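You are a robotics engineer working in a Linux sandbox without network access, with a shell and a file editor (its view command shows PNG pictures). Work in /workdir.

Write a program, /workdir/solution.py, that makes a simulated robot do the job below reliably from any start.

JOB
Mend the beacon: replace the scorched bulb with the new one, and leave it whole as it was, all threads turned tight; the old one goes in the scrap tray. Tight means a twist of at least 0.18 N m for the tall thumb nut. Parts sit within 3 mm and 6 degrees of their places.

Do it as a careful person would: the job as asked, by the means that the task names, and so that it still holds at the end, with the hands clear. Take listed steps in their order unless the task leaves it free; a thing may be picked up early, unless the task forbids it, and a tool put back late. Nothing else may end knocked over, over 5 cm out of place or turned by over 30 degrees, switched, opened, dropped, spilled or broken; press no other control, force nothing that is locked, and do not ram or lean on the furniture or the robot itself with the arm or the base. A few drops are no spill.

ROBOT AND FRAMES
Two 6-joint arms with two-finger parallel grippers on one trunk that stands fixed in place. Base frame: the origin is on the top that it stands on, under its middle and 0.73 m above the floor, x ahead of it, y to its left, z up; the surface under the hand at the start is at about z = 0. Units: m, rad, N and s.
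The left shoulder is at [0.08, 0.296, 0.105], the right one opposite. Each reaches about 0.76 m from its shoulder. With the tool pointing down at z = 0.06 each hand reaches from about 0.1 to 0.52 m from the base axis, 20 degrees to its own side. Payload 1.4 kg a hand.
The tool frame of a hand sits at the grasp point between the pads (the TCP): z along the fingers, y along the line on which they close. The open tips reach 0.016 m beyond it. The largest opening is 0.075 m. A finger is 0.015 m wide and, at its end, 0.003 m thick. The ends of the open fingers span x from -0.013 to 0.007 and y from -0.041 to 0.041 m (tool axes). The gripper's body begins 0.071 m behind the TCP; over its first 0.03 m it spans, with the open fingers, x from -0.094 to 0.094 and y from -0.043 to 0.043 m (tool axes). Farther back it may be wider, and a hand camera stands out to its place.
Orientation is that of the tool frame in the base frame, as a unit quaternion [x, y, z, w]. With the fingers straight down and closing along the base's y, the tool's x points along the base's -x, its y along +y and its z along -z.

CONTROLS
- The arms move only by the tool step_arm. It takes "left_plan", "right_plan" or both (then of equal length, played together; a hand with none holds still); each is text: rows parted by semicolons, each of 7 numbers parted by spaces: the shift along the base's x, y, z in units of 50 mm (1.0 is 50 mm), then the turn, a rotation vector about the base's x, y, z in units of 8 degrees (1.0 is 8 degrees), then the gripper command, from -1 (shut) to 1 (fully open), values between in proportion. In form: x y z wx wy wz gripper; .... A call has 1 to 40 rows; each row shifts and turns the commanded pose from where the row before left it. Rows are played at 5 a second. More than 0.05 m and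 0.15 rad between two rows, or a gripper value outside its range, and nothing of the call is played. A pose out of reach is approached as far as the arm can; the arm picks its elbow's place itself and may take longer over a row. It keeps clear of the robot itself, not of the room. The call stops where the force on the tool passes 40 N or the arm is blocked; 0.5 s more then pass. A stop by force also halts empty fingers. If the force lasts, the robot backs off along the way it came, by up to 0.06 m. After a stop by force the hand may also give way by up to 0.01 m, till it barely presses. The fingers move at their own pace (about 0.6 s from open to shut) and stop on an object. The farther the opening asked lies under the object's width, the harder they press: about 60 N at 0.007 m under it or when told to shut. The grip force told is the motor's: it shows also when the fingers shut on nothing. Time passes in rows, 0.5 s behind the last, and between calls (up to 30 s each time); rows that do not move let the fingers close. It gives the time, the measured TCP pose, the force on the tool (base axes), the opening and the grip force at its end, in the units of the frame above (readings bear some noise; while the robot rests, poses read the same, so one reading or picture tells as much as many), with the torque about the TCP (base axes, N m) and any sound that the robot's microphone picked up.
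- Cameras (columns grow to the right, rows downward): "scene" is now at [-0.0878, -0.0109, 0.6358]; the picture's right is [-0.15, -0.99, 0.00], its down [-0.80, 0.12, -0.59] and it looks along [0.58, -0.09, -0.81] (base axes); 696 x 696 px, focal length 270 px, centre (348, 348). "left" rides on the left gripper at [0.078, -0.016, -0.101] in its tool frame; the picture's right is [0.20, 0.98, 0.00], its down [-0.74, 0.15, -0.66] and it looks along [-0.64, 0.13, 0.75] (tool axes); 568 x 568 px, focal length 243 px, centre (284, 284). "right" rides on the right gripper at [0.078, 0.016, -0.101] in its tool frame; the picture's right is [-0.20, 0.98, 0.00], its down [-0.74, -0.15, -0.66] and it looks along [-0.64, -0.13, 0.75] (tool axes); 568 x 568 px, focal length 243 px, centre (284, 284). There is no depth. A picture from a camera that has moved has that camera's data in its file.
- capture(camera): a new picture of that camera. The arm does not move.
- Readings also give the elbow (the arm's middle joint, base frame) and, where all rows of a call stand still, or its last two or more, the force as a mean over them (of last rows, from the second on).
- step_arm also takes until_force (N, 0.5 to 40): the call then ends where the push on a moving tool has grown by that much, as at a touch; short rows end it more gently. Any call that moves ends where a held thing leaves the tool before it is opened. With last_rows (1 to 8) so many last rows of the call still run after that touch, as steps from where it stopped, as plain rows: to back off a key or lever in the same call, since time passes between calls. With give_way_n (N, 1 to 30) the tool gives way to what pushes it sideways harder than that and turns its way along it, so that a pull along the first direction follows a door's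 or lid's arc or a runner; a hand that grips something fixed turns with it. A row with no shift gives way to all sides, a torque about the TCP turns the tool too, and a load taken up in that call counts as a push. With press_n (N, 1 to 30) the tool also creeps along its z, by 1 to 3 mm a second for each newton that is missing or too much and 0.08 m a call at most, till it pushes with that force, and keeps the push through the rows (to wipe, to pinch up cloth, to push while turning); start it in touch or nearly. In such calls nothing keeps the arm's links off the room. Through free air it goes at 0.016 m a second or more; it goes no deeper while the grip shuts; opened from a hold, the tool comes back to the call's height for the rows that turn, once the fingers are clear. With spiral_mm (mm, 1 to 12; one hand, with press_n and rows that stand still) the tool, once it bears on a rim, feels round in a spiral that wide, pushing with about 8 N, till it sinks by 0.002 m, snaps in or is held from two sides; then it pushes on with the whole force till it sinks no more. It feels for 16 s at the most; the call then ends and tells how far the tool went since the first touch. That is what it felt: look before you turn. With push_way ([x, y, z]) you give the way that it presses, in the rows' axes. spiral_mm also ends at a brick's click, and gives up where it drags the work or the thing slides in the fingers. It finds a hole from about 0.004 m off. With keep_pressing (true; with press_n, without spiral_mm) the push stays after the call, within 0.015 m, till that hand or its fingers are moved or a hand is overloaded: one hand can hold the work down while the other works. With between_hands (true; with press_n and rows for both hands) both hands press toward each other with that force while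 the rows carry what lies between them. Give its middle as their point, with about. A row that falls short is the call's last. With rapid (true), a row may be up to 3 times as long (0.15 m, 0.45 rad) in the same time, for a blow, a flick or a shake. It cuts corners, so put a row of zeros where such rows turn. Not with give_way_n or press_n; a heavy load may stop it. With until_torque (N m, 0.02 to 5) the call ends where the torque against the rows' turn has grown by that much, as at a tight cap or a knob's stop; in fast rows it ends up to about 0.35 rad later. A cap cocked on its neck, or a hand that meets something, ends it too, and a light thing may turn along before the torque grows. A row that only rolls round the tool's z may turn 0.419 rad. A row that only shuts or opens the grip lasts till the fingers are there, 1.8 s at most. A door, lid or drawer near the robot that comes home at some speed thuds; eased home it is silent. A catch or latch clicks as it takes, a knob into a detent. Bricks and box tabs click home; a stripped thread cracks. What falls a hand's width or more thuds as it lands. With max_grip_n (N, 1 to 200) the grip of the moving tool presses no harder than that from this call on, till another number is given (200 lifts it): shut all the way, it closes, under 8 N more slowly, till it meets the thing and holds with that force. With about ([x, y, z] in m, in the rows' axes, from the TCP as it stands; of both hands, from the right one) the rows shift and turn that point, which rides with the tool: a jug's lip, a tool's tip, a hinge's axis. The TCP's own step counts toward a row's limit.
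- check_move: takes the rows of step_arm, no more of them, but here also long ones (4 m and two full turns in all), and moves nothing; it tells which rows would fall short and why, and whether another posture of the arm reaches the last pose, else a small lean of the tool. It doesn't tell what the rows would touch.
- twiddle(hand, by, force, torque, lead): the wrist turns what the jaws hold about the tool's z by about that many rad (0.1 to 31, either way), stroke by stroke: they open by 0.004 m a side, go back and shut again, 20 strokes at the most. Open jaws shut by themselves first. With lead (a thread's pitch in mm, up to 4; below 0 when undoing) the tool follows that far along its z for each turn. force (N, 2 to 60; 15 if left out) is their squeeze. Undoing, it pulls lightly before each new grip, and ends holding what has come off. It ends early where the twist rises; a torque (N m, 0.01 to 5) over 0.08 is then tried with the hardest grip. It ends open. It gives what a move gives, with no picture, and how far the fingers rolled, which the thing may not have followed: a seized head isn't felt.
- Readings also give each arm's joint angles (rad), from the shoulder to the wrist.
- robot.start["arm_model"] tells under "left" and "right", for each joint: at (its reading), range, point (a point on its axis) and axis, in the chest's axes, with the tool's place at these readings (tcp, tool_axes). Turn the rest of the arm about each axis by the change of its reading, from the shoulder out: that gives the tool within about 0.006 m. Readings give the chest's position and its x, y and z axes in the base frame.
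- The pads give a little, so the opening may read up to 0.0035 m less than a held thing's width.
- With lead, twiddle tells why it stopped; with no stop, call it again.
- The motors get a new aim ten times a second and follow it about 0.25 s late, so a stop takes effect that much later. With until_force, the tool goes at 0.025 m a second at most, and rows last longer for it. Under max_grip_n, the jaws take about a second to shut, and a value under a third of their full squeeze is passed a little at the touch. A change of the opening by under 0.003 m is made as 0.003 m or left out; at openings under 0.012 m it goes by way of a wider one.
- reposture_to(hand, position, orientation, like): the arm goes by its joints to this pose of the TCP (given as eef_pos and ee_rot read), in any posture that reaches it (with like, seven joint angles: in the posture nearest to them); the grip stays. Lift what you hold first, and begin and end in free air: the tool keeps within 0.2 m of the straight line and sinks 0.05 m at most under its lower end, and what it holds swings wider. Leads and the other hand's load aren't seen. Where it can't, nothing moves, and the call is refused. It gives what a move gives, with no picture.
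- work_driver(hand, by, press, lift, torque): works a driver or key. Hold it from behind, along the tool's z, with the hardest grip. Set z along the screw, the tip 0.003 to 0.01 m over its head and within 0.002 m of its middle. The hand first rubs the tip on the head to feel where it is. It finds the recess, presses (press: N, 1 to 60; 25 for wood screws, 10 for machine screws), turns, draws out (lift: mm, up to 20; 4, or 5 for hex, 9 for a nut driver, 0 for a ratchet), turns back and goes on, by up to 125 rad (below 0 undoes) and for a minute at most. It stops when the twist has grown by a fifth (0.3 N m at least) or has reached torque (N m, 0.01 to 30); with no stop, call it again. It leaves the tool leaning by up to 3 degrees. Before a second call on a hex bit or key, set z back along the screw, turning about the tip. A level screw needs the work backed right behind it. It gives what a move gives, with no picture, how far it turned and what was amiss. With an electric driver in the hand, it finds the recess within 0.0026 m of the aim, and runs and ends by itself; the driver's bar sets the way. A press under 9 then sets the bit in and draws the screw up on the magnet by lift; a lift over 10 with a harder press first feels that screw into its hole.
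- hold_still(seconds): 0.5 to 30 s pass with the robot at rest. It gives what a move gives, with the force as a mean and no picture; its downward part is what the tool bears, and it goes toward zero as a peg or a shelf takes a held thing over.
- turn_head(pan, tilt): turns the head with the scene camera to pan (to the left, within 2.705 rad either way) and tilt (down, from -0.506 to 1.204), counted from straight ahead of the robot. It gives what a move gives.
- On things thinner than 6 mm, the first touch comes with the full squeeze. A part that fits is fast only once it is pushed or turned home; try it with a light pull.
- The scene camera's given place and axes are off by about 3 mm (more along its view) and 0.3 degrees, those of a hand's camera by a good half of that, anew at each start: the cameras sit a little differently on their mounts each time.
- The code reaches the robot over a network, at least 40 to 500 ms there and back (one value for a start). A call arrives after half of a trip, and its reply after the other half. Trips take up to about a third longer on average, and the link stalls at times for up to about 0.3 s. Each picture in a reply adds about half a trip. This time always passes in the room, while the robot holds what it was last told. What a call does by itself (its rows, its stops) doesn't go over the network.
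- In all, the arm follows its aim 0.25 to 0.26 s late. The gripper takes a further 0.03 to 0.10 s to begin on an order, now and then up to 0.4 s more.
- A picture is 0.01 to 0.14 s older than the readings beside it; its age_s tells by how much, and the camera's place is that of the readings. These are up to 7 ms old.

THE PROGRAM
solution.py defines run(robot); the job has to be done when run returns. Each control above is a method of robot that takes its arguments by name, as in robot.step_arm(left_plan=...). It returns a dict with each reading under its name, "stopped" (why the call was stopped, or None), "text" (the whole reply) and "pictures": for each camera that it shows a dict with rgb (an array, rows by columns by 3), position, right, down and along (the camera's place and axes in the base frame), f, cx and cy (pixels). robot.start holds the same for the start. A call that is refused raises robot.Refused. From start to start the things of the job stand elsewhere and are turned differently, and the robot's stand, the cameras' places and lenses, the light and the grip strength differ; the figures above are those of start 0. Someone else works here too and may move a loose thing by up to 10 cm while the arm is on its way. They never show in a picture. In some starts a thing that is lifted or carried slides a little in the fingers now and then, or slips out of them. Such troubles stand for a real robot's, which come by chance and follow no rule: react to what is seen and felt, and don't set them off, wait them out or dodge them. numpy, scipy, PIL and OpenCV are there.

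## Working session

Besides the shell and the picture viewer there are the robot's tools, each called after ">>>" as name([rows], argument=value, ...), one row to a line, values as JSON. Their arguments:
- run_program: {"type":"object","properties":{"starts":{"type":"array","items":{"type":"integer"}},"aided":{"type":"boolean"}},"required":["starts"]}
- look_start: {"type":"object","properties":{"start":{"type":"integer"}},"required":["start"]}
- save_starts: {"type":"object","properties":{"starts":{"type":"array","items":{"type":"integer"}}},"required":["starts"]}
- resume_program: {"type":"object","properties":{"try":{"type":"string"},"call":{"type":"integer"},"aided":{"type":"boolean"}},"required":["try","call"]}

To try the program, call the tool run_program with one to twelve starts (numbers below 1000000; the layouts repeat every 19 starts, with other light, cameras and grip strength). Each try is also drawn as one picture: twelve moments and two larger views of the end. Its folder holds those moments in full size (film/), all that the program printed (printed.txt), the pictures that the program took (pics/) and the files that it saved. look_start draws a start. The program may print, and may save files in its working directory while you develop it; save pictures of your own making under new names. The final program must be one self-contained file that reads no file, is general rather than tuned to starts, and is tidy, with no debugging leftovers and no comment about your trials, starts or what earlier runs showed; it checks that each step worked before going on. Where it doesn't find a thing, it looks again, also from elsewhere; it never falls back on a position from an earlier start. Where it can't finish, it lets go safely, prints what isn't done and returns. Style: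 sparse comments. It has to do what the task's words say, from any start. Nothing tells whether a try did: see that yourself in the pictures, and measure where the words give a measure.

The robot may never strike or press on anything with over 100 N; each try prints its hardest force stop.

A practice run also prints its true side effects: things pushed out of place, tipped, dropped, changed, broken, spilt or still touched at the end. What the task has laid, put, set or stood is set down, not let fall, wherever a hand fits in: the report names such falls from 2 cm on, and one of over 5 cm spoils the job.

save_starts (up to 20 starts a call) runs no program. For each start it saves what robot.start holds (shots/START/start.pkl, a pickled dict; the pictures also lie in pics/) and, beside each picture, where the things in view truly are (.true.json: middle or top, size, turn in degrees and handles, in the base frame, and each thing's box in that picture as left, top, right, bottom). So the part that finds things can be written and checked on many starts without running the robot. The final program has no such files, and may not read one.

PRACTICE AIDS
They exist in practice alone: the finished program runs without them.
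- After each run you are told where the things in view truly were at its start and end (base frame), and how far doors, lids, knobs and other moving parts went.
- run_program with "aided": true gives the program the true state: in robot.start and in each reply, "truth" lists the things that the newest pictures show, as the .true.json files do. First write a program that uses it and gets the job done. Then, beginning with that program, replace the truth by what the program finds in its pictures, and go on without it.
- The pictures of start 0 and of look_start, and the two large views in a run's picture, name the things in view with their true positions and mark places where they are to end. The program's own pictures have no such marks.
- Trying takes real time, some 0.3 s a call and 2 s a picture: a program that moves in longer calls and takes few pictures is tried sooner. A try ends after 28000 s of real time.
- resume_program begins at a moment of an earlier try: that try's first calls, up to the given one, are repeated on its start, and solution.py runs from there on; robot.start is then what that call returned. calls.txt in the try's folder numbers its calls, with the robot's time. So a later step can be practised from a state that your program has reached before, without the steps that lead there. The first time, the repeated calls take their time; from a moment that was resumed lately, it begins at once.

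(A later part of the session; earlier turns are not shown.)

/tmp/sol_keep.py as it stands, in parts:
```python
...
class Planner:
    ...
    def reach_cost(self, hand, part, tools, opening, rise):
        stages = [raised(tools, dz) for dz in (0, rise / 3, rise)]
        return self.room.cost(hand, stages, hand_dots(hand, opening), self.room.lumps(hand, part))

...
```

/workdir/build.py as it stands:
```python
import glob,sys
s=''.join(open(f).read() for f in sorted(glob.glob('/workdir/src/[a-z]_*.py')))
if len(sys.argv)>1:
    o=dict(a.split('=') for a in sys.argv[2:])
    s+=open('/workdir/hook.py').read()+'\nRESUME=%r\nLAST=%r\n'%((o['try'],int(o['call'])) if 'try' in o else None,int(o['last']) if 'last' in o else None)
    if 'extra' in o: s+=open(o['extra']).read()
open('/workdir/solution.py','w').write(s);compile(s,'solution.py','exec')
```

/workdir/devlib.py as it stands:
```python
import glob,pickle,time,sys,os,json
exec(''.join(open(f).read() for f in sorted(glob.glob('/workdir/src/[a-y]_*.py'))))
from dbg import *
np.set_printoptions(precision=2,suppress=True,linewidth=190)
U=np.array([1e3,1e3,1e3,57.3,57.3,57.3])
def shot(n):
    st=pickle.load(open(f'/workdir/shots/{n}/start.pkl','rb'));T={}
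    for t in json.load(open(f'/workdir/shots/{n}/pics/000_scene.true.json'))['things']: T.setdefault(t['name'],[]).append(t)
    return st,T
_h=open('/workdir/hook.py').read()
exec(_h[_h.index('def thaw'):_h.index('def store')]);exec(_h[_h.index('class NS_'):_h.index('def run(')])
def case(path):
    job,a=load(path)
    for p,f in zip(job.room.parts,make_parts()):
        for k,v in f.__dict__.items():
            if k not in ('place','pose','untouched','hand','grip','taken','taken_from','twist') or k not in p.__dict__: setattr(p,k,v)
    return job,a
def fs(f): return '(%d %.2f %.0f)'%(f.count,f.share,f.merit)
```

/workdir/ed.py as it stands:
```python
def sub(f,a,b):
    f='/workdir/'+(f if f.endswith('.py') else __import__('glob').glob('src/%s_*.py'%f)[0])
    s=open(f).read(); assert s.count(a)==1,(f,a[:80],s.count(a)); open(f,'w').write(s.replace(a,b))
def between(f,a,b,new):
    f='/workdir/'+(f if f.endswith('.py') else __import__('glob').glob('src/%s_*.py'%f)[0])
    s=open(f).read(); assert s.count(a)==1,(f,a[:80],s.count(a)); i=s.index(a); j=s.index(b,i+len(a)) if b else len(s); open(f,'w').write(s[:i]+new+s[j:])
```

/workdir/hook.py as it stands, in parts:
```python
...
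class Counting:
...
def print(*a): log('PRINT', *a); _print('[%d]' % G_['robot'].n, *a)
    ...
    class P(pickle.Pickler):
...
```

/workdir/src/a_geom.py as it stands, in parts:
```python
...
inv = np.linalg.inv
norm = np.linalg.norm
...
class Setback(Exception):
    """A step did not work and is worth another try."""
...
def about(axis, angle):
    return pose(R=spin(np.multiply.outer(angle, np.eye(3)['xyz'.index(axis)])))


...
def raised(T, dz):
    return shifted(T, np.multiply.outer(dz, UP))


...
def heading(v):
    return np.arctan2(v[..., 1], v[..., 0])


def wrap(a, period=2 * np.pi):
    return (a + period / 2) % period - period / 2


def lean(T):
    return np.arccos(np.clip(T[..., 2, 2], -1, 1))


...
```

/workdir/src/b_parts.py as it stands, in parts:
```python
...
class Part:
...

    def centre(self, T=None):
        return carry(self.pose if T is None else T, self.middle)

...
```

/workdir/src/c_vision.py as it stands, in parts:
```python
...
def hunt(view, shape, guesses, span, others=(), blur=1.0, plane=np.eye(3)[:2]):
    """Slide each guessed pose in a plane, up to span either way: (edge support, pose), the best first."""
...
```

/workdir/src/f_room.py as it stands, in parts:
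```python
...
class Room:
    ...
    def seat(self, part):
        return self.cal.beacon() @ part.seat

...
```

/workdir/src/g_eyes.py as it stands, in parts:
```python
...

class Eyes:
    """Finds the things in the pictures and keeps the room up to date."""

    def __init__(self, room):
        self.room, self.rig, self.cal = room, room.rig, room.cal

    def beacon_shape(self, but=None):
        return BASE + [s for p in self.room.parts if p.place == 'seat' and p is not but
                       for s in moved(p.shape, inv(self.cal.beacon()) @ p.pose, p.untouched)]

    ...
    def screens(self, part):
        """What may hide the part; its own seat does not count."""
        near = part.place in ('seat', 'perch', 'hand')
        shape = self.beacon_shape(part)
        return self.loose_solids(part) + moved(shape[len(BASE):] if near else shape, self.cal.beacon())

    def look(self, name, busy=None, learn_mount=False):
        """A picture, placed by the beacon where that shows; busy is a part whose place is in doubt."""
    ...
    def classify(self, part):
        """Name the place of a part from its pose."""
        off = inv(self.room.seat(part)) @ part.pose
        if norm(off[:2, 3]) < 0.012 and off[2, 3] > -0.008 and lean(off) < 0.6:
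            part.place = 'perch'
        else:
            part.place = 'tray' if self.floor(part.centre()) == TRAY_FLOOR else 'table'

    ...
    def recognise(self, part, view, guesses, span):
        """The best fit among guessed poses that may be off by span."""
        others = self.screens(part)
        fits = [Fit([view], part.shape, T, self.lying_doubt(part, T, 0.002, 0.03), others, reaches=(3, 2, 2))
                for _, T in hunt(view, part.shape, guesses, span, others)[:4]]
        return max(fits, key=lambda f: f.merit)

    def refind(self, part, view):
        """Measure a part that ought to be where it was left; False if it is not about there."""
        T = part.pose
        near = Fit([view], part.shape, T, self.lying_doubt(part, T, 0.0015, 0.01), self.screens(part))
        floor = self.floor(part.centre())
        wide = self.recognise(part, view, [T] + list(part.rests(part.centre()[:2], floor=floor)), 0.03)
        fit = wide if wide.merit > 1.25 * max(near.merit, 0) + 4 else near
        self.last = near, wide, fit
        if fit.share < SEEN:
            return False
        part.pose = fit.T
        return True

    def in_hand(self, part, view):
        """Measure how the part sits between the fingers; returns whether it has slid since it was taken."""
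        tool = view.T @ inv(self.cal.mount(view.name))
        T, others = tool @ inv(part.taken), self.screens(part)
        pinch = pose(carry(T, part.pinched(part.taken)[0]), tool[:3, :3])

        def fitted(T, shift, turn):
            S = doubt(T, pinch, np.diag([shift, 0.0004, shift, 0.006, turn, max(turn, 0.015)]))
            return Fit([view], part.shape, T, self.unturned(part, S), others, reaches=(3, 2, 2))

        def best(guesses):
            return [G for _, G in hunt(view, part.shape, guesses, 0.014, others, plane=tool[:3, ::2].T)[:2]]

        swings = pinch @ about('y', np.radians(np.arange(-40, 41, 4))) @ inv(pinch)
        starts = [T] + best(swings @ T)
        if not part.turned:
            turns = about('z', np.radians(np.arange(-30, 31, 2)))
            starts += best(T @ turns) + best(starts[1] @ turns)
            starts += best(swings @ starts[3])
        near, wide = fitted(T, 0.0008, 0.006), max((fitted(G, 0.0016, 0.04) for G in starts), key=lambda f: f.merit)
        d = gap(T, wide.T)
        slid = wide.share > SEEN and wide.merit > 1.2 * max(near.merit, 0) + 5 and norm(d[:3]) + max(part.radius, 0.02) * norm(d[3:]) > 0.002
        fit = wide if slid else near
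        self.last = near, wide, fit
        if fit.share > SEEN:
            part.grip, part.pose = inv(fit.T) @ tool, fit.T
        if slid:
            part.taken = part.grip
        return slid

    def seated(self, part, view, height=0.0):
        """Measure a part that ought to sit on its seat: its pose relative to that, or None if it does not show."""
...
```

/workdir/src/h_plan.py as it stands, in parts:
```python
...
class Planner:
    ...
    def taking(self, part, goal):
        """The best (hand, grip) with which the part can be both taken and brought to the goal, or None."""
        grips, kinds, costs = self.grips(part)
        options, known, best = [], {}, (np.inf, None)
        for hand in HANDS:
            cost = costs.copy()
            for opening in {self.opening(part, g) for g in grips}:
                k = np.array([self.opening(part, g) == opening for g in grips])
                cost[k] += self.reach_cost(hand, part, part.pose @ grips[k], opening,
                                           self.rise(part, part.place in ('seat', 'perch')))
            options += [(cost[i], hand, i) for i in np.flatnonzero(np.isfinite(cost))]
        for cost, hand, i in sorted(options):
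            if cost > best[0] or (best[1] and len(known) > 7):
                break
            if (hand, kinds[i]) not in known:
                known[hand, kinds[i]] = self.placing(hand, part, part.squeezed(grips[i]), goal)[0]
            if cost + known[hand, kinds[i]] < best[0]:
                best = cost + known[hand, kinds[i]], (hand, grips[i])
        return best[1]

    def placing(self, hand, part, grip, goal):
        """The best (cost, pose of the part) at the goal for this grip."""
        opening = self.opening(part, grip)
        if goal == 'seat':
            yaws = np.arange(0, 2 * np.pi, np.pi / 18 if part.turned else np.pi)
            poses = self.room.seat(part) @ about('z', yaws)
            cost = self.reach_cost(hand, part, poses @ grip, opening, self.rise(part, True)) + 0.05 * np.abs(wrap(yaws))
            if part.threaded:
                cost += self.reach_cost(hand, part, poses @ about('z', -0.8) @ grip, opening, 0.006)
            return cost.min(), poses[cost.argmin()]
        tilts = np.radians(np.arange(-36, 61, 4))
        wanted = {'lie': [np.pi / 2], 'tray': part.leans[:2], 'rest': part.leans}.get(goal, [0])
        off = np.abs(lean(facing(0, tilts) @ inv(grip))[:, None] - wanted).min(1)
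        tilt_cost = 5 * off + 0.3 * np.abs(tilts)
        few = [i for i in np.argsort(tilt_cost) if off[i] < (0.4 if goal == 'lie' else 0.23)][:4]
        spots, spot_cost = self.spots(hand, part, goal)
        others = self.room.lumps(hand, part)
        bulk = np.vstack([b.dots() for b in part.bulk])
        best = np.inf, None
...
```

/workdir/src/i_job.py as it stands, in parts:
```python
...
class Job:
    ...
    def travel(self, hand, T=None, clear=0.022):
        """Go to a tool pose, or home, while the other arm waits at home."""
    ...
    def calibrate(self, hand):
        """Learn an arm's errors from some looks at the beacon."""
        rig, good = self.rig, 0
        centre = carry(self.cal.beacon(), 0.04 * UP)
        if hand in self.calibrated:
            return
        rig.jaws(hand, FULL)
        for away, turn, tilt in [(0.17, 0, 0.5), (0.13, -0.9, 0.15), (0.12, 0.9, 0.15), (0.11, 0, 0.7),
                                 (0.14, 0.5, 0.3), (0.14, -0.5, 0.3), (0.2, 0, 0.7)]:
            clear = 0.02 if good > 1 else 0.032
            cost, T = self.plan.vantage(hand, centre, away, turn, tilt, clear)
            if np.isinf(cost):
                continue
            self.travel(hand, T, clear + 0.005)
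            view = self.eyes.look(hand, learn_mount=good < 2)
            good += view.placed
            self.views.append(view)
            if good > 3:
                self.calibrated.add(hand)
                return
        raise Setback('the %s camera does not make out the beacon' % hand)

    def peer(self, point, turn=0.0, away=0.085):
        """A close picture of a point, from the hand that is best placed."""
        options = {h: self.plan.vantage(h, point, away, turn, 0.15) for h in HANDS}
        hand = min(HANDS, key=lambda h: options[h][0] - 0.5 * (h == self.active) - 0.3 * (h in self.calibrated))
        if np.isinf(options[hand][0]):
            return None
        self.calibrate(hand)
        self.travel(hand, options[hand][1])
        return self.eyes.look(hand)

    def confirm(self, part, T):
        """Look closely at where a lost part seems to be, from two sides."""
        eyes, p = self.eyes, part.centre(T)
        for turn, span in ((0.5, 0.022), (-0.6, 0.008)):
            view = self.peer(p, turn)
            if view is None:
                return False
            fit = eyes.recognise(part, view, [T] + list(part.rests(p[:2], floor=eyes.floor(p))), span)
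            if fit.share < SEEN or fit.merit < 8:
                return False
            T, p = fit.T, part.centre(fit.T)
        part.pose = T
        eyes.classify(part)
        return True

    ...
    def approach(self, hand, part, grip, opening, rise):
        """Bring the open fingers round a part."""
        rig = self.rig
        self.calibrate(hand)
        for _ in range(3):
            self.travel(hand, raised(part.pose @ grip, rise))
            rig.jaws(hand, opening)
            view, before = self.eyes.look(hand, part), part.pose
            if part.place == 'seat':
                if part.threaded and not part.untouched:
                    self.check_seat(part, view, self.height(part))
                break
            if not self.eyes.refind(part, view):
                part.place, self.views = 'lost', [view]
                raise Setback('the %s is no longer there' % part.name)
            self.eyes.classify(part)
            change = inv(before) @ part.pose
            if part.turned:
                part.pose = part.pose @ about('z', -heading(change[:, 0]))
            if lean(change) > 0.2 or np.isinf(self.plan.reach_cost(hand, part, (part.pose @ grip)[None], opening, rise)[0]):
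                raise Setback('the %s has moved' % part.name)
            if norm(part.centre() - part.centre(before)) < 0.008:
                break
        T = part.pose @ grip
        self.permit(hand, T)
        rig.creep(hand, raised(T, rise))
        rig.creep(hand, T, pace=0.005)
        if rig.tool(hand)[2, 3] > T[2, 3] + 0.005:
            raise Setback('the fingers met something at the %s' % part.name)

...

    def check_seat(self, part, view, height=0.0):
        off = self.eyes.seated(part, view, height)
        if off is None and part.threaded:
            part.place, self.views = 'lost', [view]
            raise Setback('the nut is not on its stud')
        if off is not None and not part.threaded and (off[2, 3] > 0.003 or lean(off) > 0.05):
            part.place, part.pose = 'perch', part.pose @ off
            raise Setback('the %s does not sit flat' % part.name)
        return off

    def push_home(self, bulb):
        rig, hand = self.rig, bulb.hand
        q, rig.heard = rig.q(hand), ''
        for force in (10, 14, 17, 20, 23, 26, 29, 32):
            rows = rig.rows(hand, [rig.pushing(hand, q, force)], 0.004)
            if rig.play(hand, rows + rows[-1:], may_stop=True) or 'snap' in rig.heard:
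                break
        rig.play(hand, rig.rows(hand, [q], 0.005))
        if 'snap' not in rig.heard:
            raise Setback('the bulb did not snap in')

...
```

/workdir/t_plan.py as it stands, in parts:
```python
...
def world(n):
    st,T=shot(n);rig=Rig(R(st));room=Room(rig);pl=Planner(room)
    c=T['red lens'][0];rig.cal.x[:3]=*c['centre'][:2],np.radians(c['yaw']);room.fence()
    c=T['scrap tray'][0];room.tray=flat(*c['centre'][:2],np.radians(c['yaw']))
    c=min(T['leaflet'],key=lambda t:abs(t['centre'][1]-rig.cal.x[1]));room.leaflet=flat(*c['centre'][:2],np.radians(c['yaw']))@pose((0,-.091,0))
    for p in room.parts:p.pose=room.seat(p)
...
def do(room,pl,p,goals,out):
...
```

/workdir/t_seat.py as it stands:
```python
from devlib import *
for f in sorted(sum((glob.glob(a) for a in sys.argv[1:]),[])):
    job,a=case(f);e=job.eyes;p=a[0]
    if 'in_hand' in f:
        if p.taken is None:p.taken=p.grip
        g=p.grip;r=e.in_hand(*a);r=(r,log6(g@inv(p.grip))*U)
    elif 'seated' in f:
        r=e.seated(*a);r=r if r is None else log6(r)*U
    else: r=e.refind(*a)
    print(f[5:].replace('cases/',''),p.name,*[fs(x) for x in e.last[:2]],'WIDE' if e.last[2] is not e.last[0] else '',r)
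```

```bash
cd /workdir; cat > /tmp/e1.py <<'EOF'
import sys; sys.path.insert(0,'/workdir')
from ed import *
sub('b','''    def centre(self, T=None):''','''    def found_at(self, T):
        """Take a measured pose; of the turns that look alike, keep the one nearest to the last."""
        turn = 0.0 if self.pose is None else heading((inv(T) @ self.pose)[:, 0])
        self.pose = T @ about('z', turn if self.turned else turn - wrap(turn, np.pi))

    def centre(self, T=None):''')
sub('g','''        part.pose = fit.T
        return True
''','''        part.found_at(fit.T)
        return True
''')
sub('i','''        part.pose = T
        eyes.classify(part)''','''        part.found_at(T)
        eyes.classify(part)''')
sub('i','''            change = inv(before) @ part.pose
            if part.turned:
                part.pose = part.pose @ about('z', -heading(change[:, 0]))
            if lean(change) > 0.2 or np.isinf(self.plan.reach_cost(hand, part, (part.pose @ grip)[None], opening, rise)[0]):
''','''            cost = self.plan.reach_cost(hand, part, (part.pose @ grip)[None], opening, rise)[0]
            if lean(inv(before) @ part.pose) > 0.2 or np.isinf(cost):
''')
sub('g','''        others = self.screens(part)
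        near, *fits =''','''        others = self.screens(part)
        for dz in () if part.turned else (0, part.mouth):
            amiss += [G for _, G in hunt(view, part.shape, raised(T, dz) @ TWISTS, 0.003, others)[:2]]
        near, *fits =''')
sub('g','''            turns = about('z', np.radians(np.arange(-30, 31, 2)))
            starts += best(T @ turns) + best(starts[1] @ turns)
''','''            starts += best(T @ TWISTS) + best(starts[1] @ TWISTS)
''')
sub('g','''class Eyes:
''','''TWISTS = about('z', np.radians(np.arange(-30, 31, 2)))


class Eyes:
''')
sub('h','''            if cost > best[0] or (best[1] and len(known) > 7):''','''            if cost > best[0] or (best[1] and len(known) > (80 if goal == 'seat' else 7)):''')
between('h','''        if goal == 'seat':
            yaws''','''        tilts = np.radians''','''        if goal == 'seat':
            return self.seating(hand, part, grip)
''')
sub('h','''        opening = self.opening(part, grip)
        if goal == 'seat':
            return self.seating(hand, part, grip)
''','''        if goal == 'seat':
            return self.seating(hand, part, grip)
        opening = self.opening(part, grip)
''')
sub('h','''    def placing(self''','''    def seating(self, hand, part, grip):
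        """As placing; a part that fits only one way round needs room to spare, since it may turn in the grip."""
        opening, rise = self.opening(part, grip), self.rise(part, True)
        yaws = np.arange(0, 2 * np.pi, np.pi / 18 if part.turned else np.pi)
        poses = self.room.seat(part) @ about('z', yaws)
        cost = self.reach_cost(hand, part, poses @ grip, opening, rise) + (0.05 if part.turned else 3) * np.abs(wrap(yaws))
        if part.threaded:
            cost += self.reach_cost(hand, part, poses @ about('z', -0.8) @ grip, opening, 0.006)
        for turn in () if part.turned or np.isinf(cost.min()) else (-0.22, 0.22):
            cost += 0.4 * np.minimum(self.reach_cost(hand, part, poses @ about('z', turn) @ grip, opening, rise), 7)
        return cost.min(), poses[cost.argmin()]

    def placing(self''')
sub('i','''            if np.isinf(cost):
                break
            self.travel(part.hand''','''            if np.isinf(cost):
                self.room.shunned += [(part.hand, self.room.seat(part) @ part.grip)] if goal == 'seat' else []
                break
            self.travel(part.hand''')
sub('i','''    def peer(self, point, turn=0.0, away=0.085):''','''    def peer(self, point, turn=0.0, away=0.085, busy=None):''')
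sub('i','''        self.travel(hand, options[hand][1])
        return self.eyes.look(hand)''','''        self.travel(hand, options[hand][1])
        return self.eyes.look(hand, busy)''')
between('i','''    def check_seat(self''','''    def push_home''','''    def check_seat(self, part, view, height=0.0):
        """Make sure by sight that a part is on its seat; returns how far it is off."""
        off = self.eyes.seated(part, view, height)
        for turn in () if part.threaded else (0.6, -0.6):
            if off is None:
                view = self.peer(part.centre(), turn, 0.1, part) or view
                off = self.eyes.seated(part, view, height)
        if off is None:
            part.place, self.views = 'lost', [view]
            raise Setback('the %s is not on its seat' % part.name)
        askew = lean(off) > 0.05 or abs(heading(off[:, 0])) > 0.06 or norm(off[:2, 3]) > 0.003
        if not part.threaded and (askew or off[2, 3] > 0.003):
            part.place, part.pose = 'perch', part.pose @ off
            raise Setback('the %s does not sit right' % part.name)
        return off

''')
EOF
python /tmp/e1.py && python t_seat.py 'runs/023_start*/cases/*seated.pkl' 2>&1 | grep -v 'thumb nut' | cut -c1-170
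```

```text
023_start20/0260_seated.pkl new bulb (55 0.60 33) (28 0.29 7)  [-0.02 -0.04  0.32 -0.03  0.   -0.  ]
023_start20/0293_seated.pkl diffuser (92 0.59 43) (83 0.52 31)  [-0.06 -0.43 -0.14  0.46  0.06  0.  ]
023_start20/0318_seated.pkl lens (134 0.90 95) (133 0.89 94)  [ 0.18 -0.43  0.22  0.01 -0.21  0.  ]
023_start20/0342_seated.pkl guard (190 0.80 115) (185 0.78 115)  [-0.56  0.22  0.01  0.41 -0.13 -0.71]
023_start22/0216_seated.pkl new bulb (62 0.68 39) (35 0.38 13)  [-0.07 -0.11 -0.04  0.06  0.14 -0.  ]
023_start22/0256_seated.pkl diffuser (97 0.62 50) (81 0.53 29)  [-1.04 -0.21 -0.38 -0.18 -0.31  0.  ]
023_start22/0283_seated.pkl lens (141 0.93 105) (118 0.78 80)  [-0.36 -0.84 -0.5  -0.05  0.1  -0.  ]
023_start22/0441_seated.pkl guard (153 0.62 86) (154 0.62 88)  [-0.88  0.65  0.49  0.12  0.13 -0.23]
023_start25/0229_seated.pkl new bulb (70 0.78 44) (41 0.45 19)  [ 0.1   0.13  0.49 -0.01 -0.13 -0.  ]
023_start25/0251_seated.pkl diffuser (96 0.58 30) (64 0.38 16)  [-0.12 -0.68 -0.39  0.27  0.05  0.  ]
023_start25/0288_seated.pkl lens (146 0.97 109) (145 0.95 109)  [ 0.3   0.64  0.02  0.03  0.07 -0.  ]
023_start25/0314_seated.pkl guard (77 0.33 18) (178 0.74 98) WIDE [-2.29 -0.23 -0.38  0.11 -0.2  11.49]
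023_start26/0261_seated.pkl new bulb (62 0.68 36) (40 0.43 15)  [-0.09  0.2   0.52 -0.    0.05 -0.  ]
023_start26/0286_seated.pkl diffuser (93 0.57 40) (70 0.42 18)  [-0.76  0.19 -0.42  0.15 -0.35 -0.  ]
023_start26/0309_seated.pkl lens (139 0.91 103) (140 0.92 103)  [ 0.85 -0.35 -0.27 -0.14  0.02  0.  ]
023_start26/0332_seated.pkl guard (169 0.73 98) (168 0.73 99)  [-0.37 -0.39 -0.29 -0.07 -0.25 -0.77]
023_start28/0203_seated.pkl new bulb (58 0.63 32) (34 0.35 7)  [-0.1   0.25  0.35  0.16  0.13  0.  ]
023_start28/0241_seated.pkl diffuser (102 0.64 49) (72 0.45 21)  [ 0.11 -0.54 -0.52  0.07 -0.36 -0.  ]
023_start28/0265_seated.pkl lens (150 0.99 110) (146 0.95 109)  [ 1.29 -0.08 -0.25 -0.21  0.17 -0.  ]
023_start35/0221_seated.pkl new bulb (60 0.65 32) (33 0.34 10)  [-0.02  0.21  0.38  0.15  0.07  0.  ]
023_start35/0250_seated.pkl diffuser (92 0.60 41) (89 0.56 35)  [ 1.1  -0.07  0.69 -0.12 -0.01  0.  ]
023_start35/0275_seated.pkl lens (144 0.96 105) (138 0.91 96)  [ 1.45  1.08 -1.09 -0.27  0.2   0.  ]
023_start35/0306_seated.pkl guard (179 0.77 105) (177 0.76 105)  [-0.59 -0.4  -0.47 -0.12 -0.25 -0.47]
023_start36/0233_seated.pkl new bulb (78 0.85 49) (39 0.41 16)  [-0.24  0.24  0.37  0.18  0.08  0.  ]
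023_start36/0257_seated.pkl diffuser (92 0.57 29) (69 0.43 17)  [-0.68  0.16 -0.28  0.33 -0.06  0.  ]
023_start36/0287_seated.pkl lens (138 0.93 102) (137 0.91 99)  [-0.43 -0.34 -0.93 -0.08 -0.03 -0.  ]
023_start36/0317_seated.pkl guard (231 0.80 150) (232 0.81 150)  [-0.68 -0.42  0.48  0.1   0.23  0.61]
023_start37/0265_seated.pkl new bulb (59 0.67 37) (27 0.30 10)  [-0.12  0.15  0.26  0.15 -0.13 -0.  ]
023_start37/0304_seated.pkl diffuser (79 0.56 22) (70 0.48 17)  [-0.23 -0.2  -0.18 -0.02 -0.14  0.  ]
023_start37/0326_seated.pkl lens (144 0.95 106) (117 0.76 76)  [ 0.57 -0.57 -0.52 -0.25  0.06 -0.  ]
023_start37/0356_seated.pkl guard (176 0.70 87) (176 0.70 87)  [ 0.01  0.26 -0.48  0.56 -0.   -0.41]
```

```bash
cd /workdir; cat > t_plan2.py <<'EOF'
from t_plan import *
for n in map(int,sys.argv[1:]):
    rig,room,pl=world(n);out=[];P=room.parts
    if do(room,pl,P[-1],['stand','lie'],out)=='lie':do(room,pl,P[-1],['stand'],out)
    for p in P[:2]:
        p.pose=raised(p.pose,.006);do(room,pl,p,['stand'],out)
    for p in P[2:5]:do(room,pl,p,['stand'],out)
    if do(room,pl,P[5],['tray','between'],out)=='between':do(room,pl,P[5],['tray'],out)
    for p in [P[6],P[4],P[3],P[2]]:
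        if do(room,pl,p,['seat','between'],out)=='between':do(room,pl,p,['seat'],out)
    print(n,*[o for o in out if 'FAIL' in o or 'guard' in o],'yaw %.0f'%np.degrees(heading((inv(room.seat(P[2]))@P[2].pose)[:,0])),sep=' | ',flush=True)
EOF
export OMP_NUM_THREADS=1; (python t_plan2.py 0 1 2 3 4 5 6 7 8 9 > /tmp/p1.txt 2>&1 & python t_plan2.py 10 11 12 13 14 15 16 17 18 > /tmp/p2.txt 2>&1; wait); cat /tmp/p1.txt /tmp/p2.txt
```

```text
0 | guard>stand l (0.24,0.01 h-70 t14)0.8(0.30,0.20 h-48 t16)0.7 2s | guard>seat l (0.30,0.20 h-48 t14)0.0(0.24,0.01 h-70 t14)1.4 3s | yaw 0
1 | guard>stand l (0.29,0.01 h-40 t14)0.8(0.16,0.12 h-87 t16)0.9 1s | guard>seat l (0.16,0.12 h-87 t14)0.0(0.29,0.01 h-40 t14)1.4 3s | yaw 0
2 | guard>stand l (0.24,0.01 h-110 t14)0.8(0.34,0.26 h-8 t16)0.7 2s | guard>seat l (0.34,0.26 h-8 t14)0.0(0.24,0.01 h-110 t14)1.4 3s | yaw 0
3 | guard>stand l (0.16,0.11 h-25 t14)0.8(0.22,-0.06 h-118 t16)1.2 1s | guard>seat l (0.22,-0.06 h-108 t14)0.0(0.16,0.11 h-15 t14)1.4 2s | yaw 0
4 | guard>stand l (0.16,0.11 h-25 t14)0.8(0.22,-0.06 h-118 t16)1.2 1s | guard>seat l (0.22,-0.06 h-108 t14)0.0(0.16,0.11 h-15 t14)1.4 3s | yaw 0
5 | guard>stand l (0.34,0.01 h-90 t14)0.8(0.34,0.22 h-16 t16)0.5 2s | guard>seat l (0.34,0.22 h4 t14)0.0(0.34,0.01 h-70 t14)1.4 2s | yaw 0
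6 | guard>stand l (0.29,0.01 h-50 t14)0.8(0.14,0.10 h-68 t16)0.7 2s | guard>seat l (0.14,0.10 h-68 t14)0.0(0.29,0.01 h-50 t14)1.4 2s | yaw 0
7 | guard>stand l (0.24,-0.04 h-50 t14)0.8(0.18,0.14 h-79 t16)1.0 2s | guard>seat l (0.18,0.14 h-79 t14)0.0(0.24,-0.04 h-50 t14)1.4 2s | yaw 0
8 | guard>stand l (0.24,0.01 h-120 t14)0.8(0.34,0.26 h-8 t16)0.7 1s | guard>seat l (0.34,0.26 h2 t14)0.0(0.24,0.01 h-110 t14)1.4 3s | yaw 0
9 | guard>stand l (0.24,0.01 h-130 t14)0.8(0.12,-0.12 h-56 t16)1.5 1s | guard>seat r (0.12,-0.12 h124 t14)0.0(0.24,0.01 h50 t14)1.4 3s | yaw 0
10 | guard>stand l (0.24,0.01 h-90 t14)0.8(0.34,0.26 h-8 t16)0.7 2s | guard>seat l (0.34,0.26 h-8 t14)0.0(0.24,0.01 h-90 t14)1.4 3s | yaw 0
11 | guard>stand l (0.34,0.01 h-60 t14)0.8(0.40,0.24 h-10 t16)0.7 1s | guard>seat l (0.40,0.24 h-10 t14)0.0(0.34,0.01 h-60 t14)1.4 2s | yaw 0
12 | guard>stand l (0.24,0.01 h-110 t14)0.8(0.34,0.26 h-8 t16)0.7 2s | guard>seat l (0.34,0.26 h-8 t14)0.0(0.24,0.01 h-110 t14)1.4 3s | yaw 0
13 | guard>stand l (0.24,0.01 h-120 t14)0.8(0.34,0.26 h-8 t16)0.7 1s | guard>seat l (0.34,0.26 h2 t14)0.0(0.24,0.01 h-110 t14)1.4 3s | yaw 0
14 | guard>stand l (0.24,0.01 h-100 t14)0.8(0.34,0.26 h-8 t16)0.7 2s | guard>seat l (0.34,0.26 h-8 t14)0.0(0.24,0.01 h-100 t14)1.4 2s | yaw 0
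15 | guard>stand r (0.29,-0.09 h0 t14)0.8(0.26,-0.30 h26 t16)0.9 1s | guard>seat r (0.26,-0.30 h26 t14)0.0(0.29,-0.09 h0 t14)1.4 2s | yaw 0
16 | guard>stand l (0.24,0.01 h-130 t14)0.8(0.32,0.26 h-9 t16)0.8 1s | guard>seat l (0.32,0.26 h11 t14)0.0(0.24,0.01 h-110 t14)1.4 3s | yaw 0
17 | guard>stand r (0.34,-0.04 h-10 t14)0.8(0.30,-0.24 h14 t16)0.6 1s | guard>seat r (0.30,-0.24 h24 t14)0.0(0.34,-0.04 h0 t14)1.4 2s | yaw 0
18 | guard>stand l (0.24,0.01 h-60 t14)0.8(0.12,0.12 h-123 t16)1.2 1s | guard>seat l (0.12,0.12 h-123 t14)0.0(0.24,0.01 h-60 t14)1.4 2s | yaw 0
```

```bash
cd /workdir; python build.py dev
```

```text
(no output)
```

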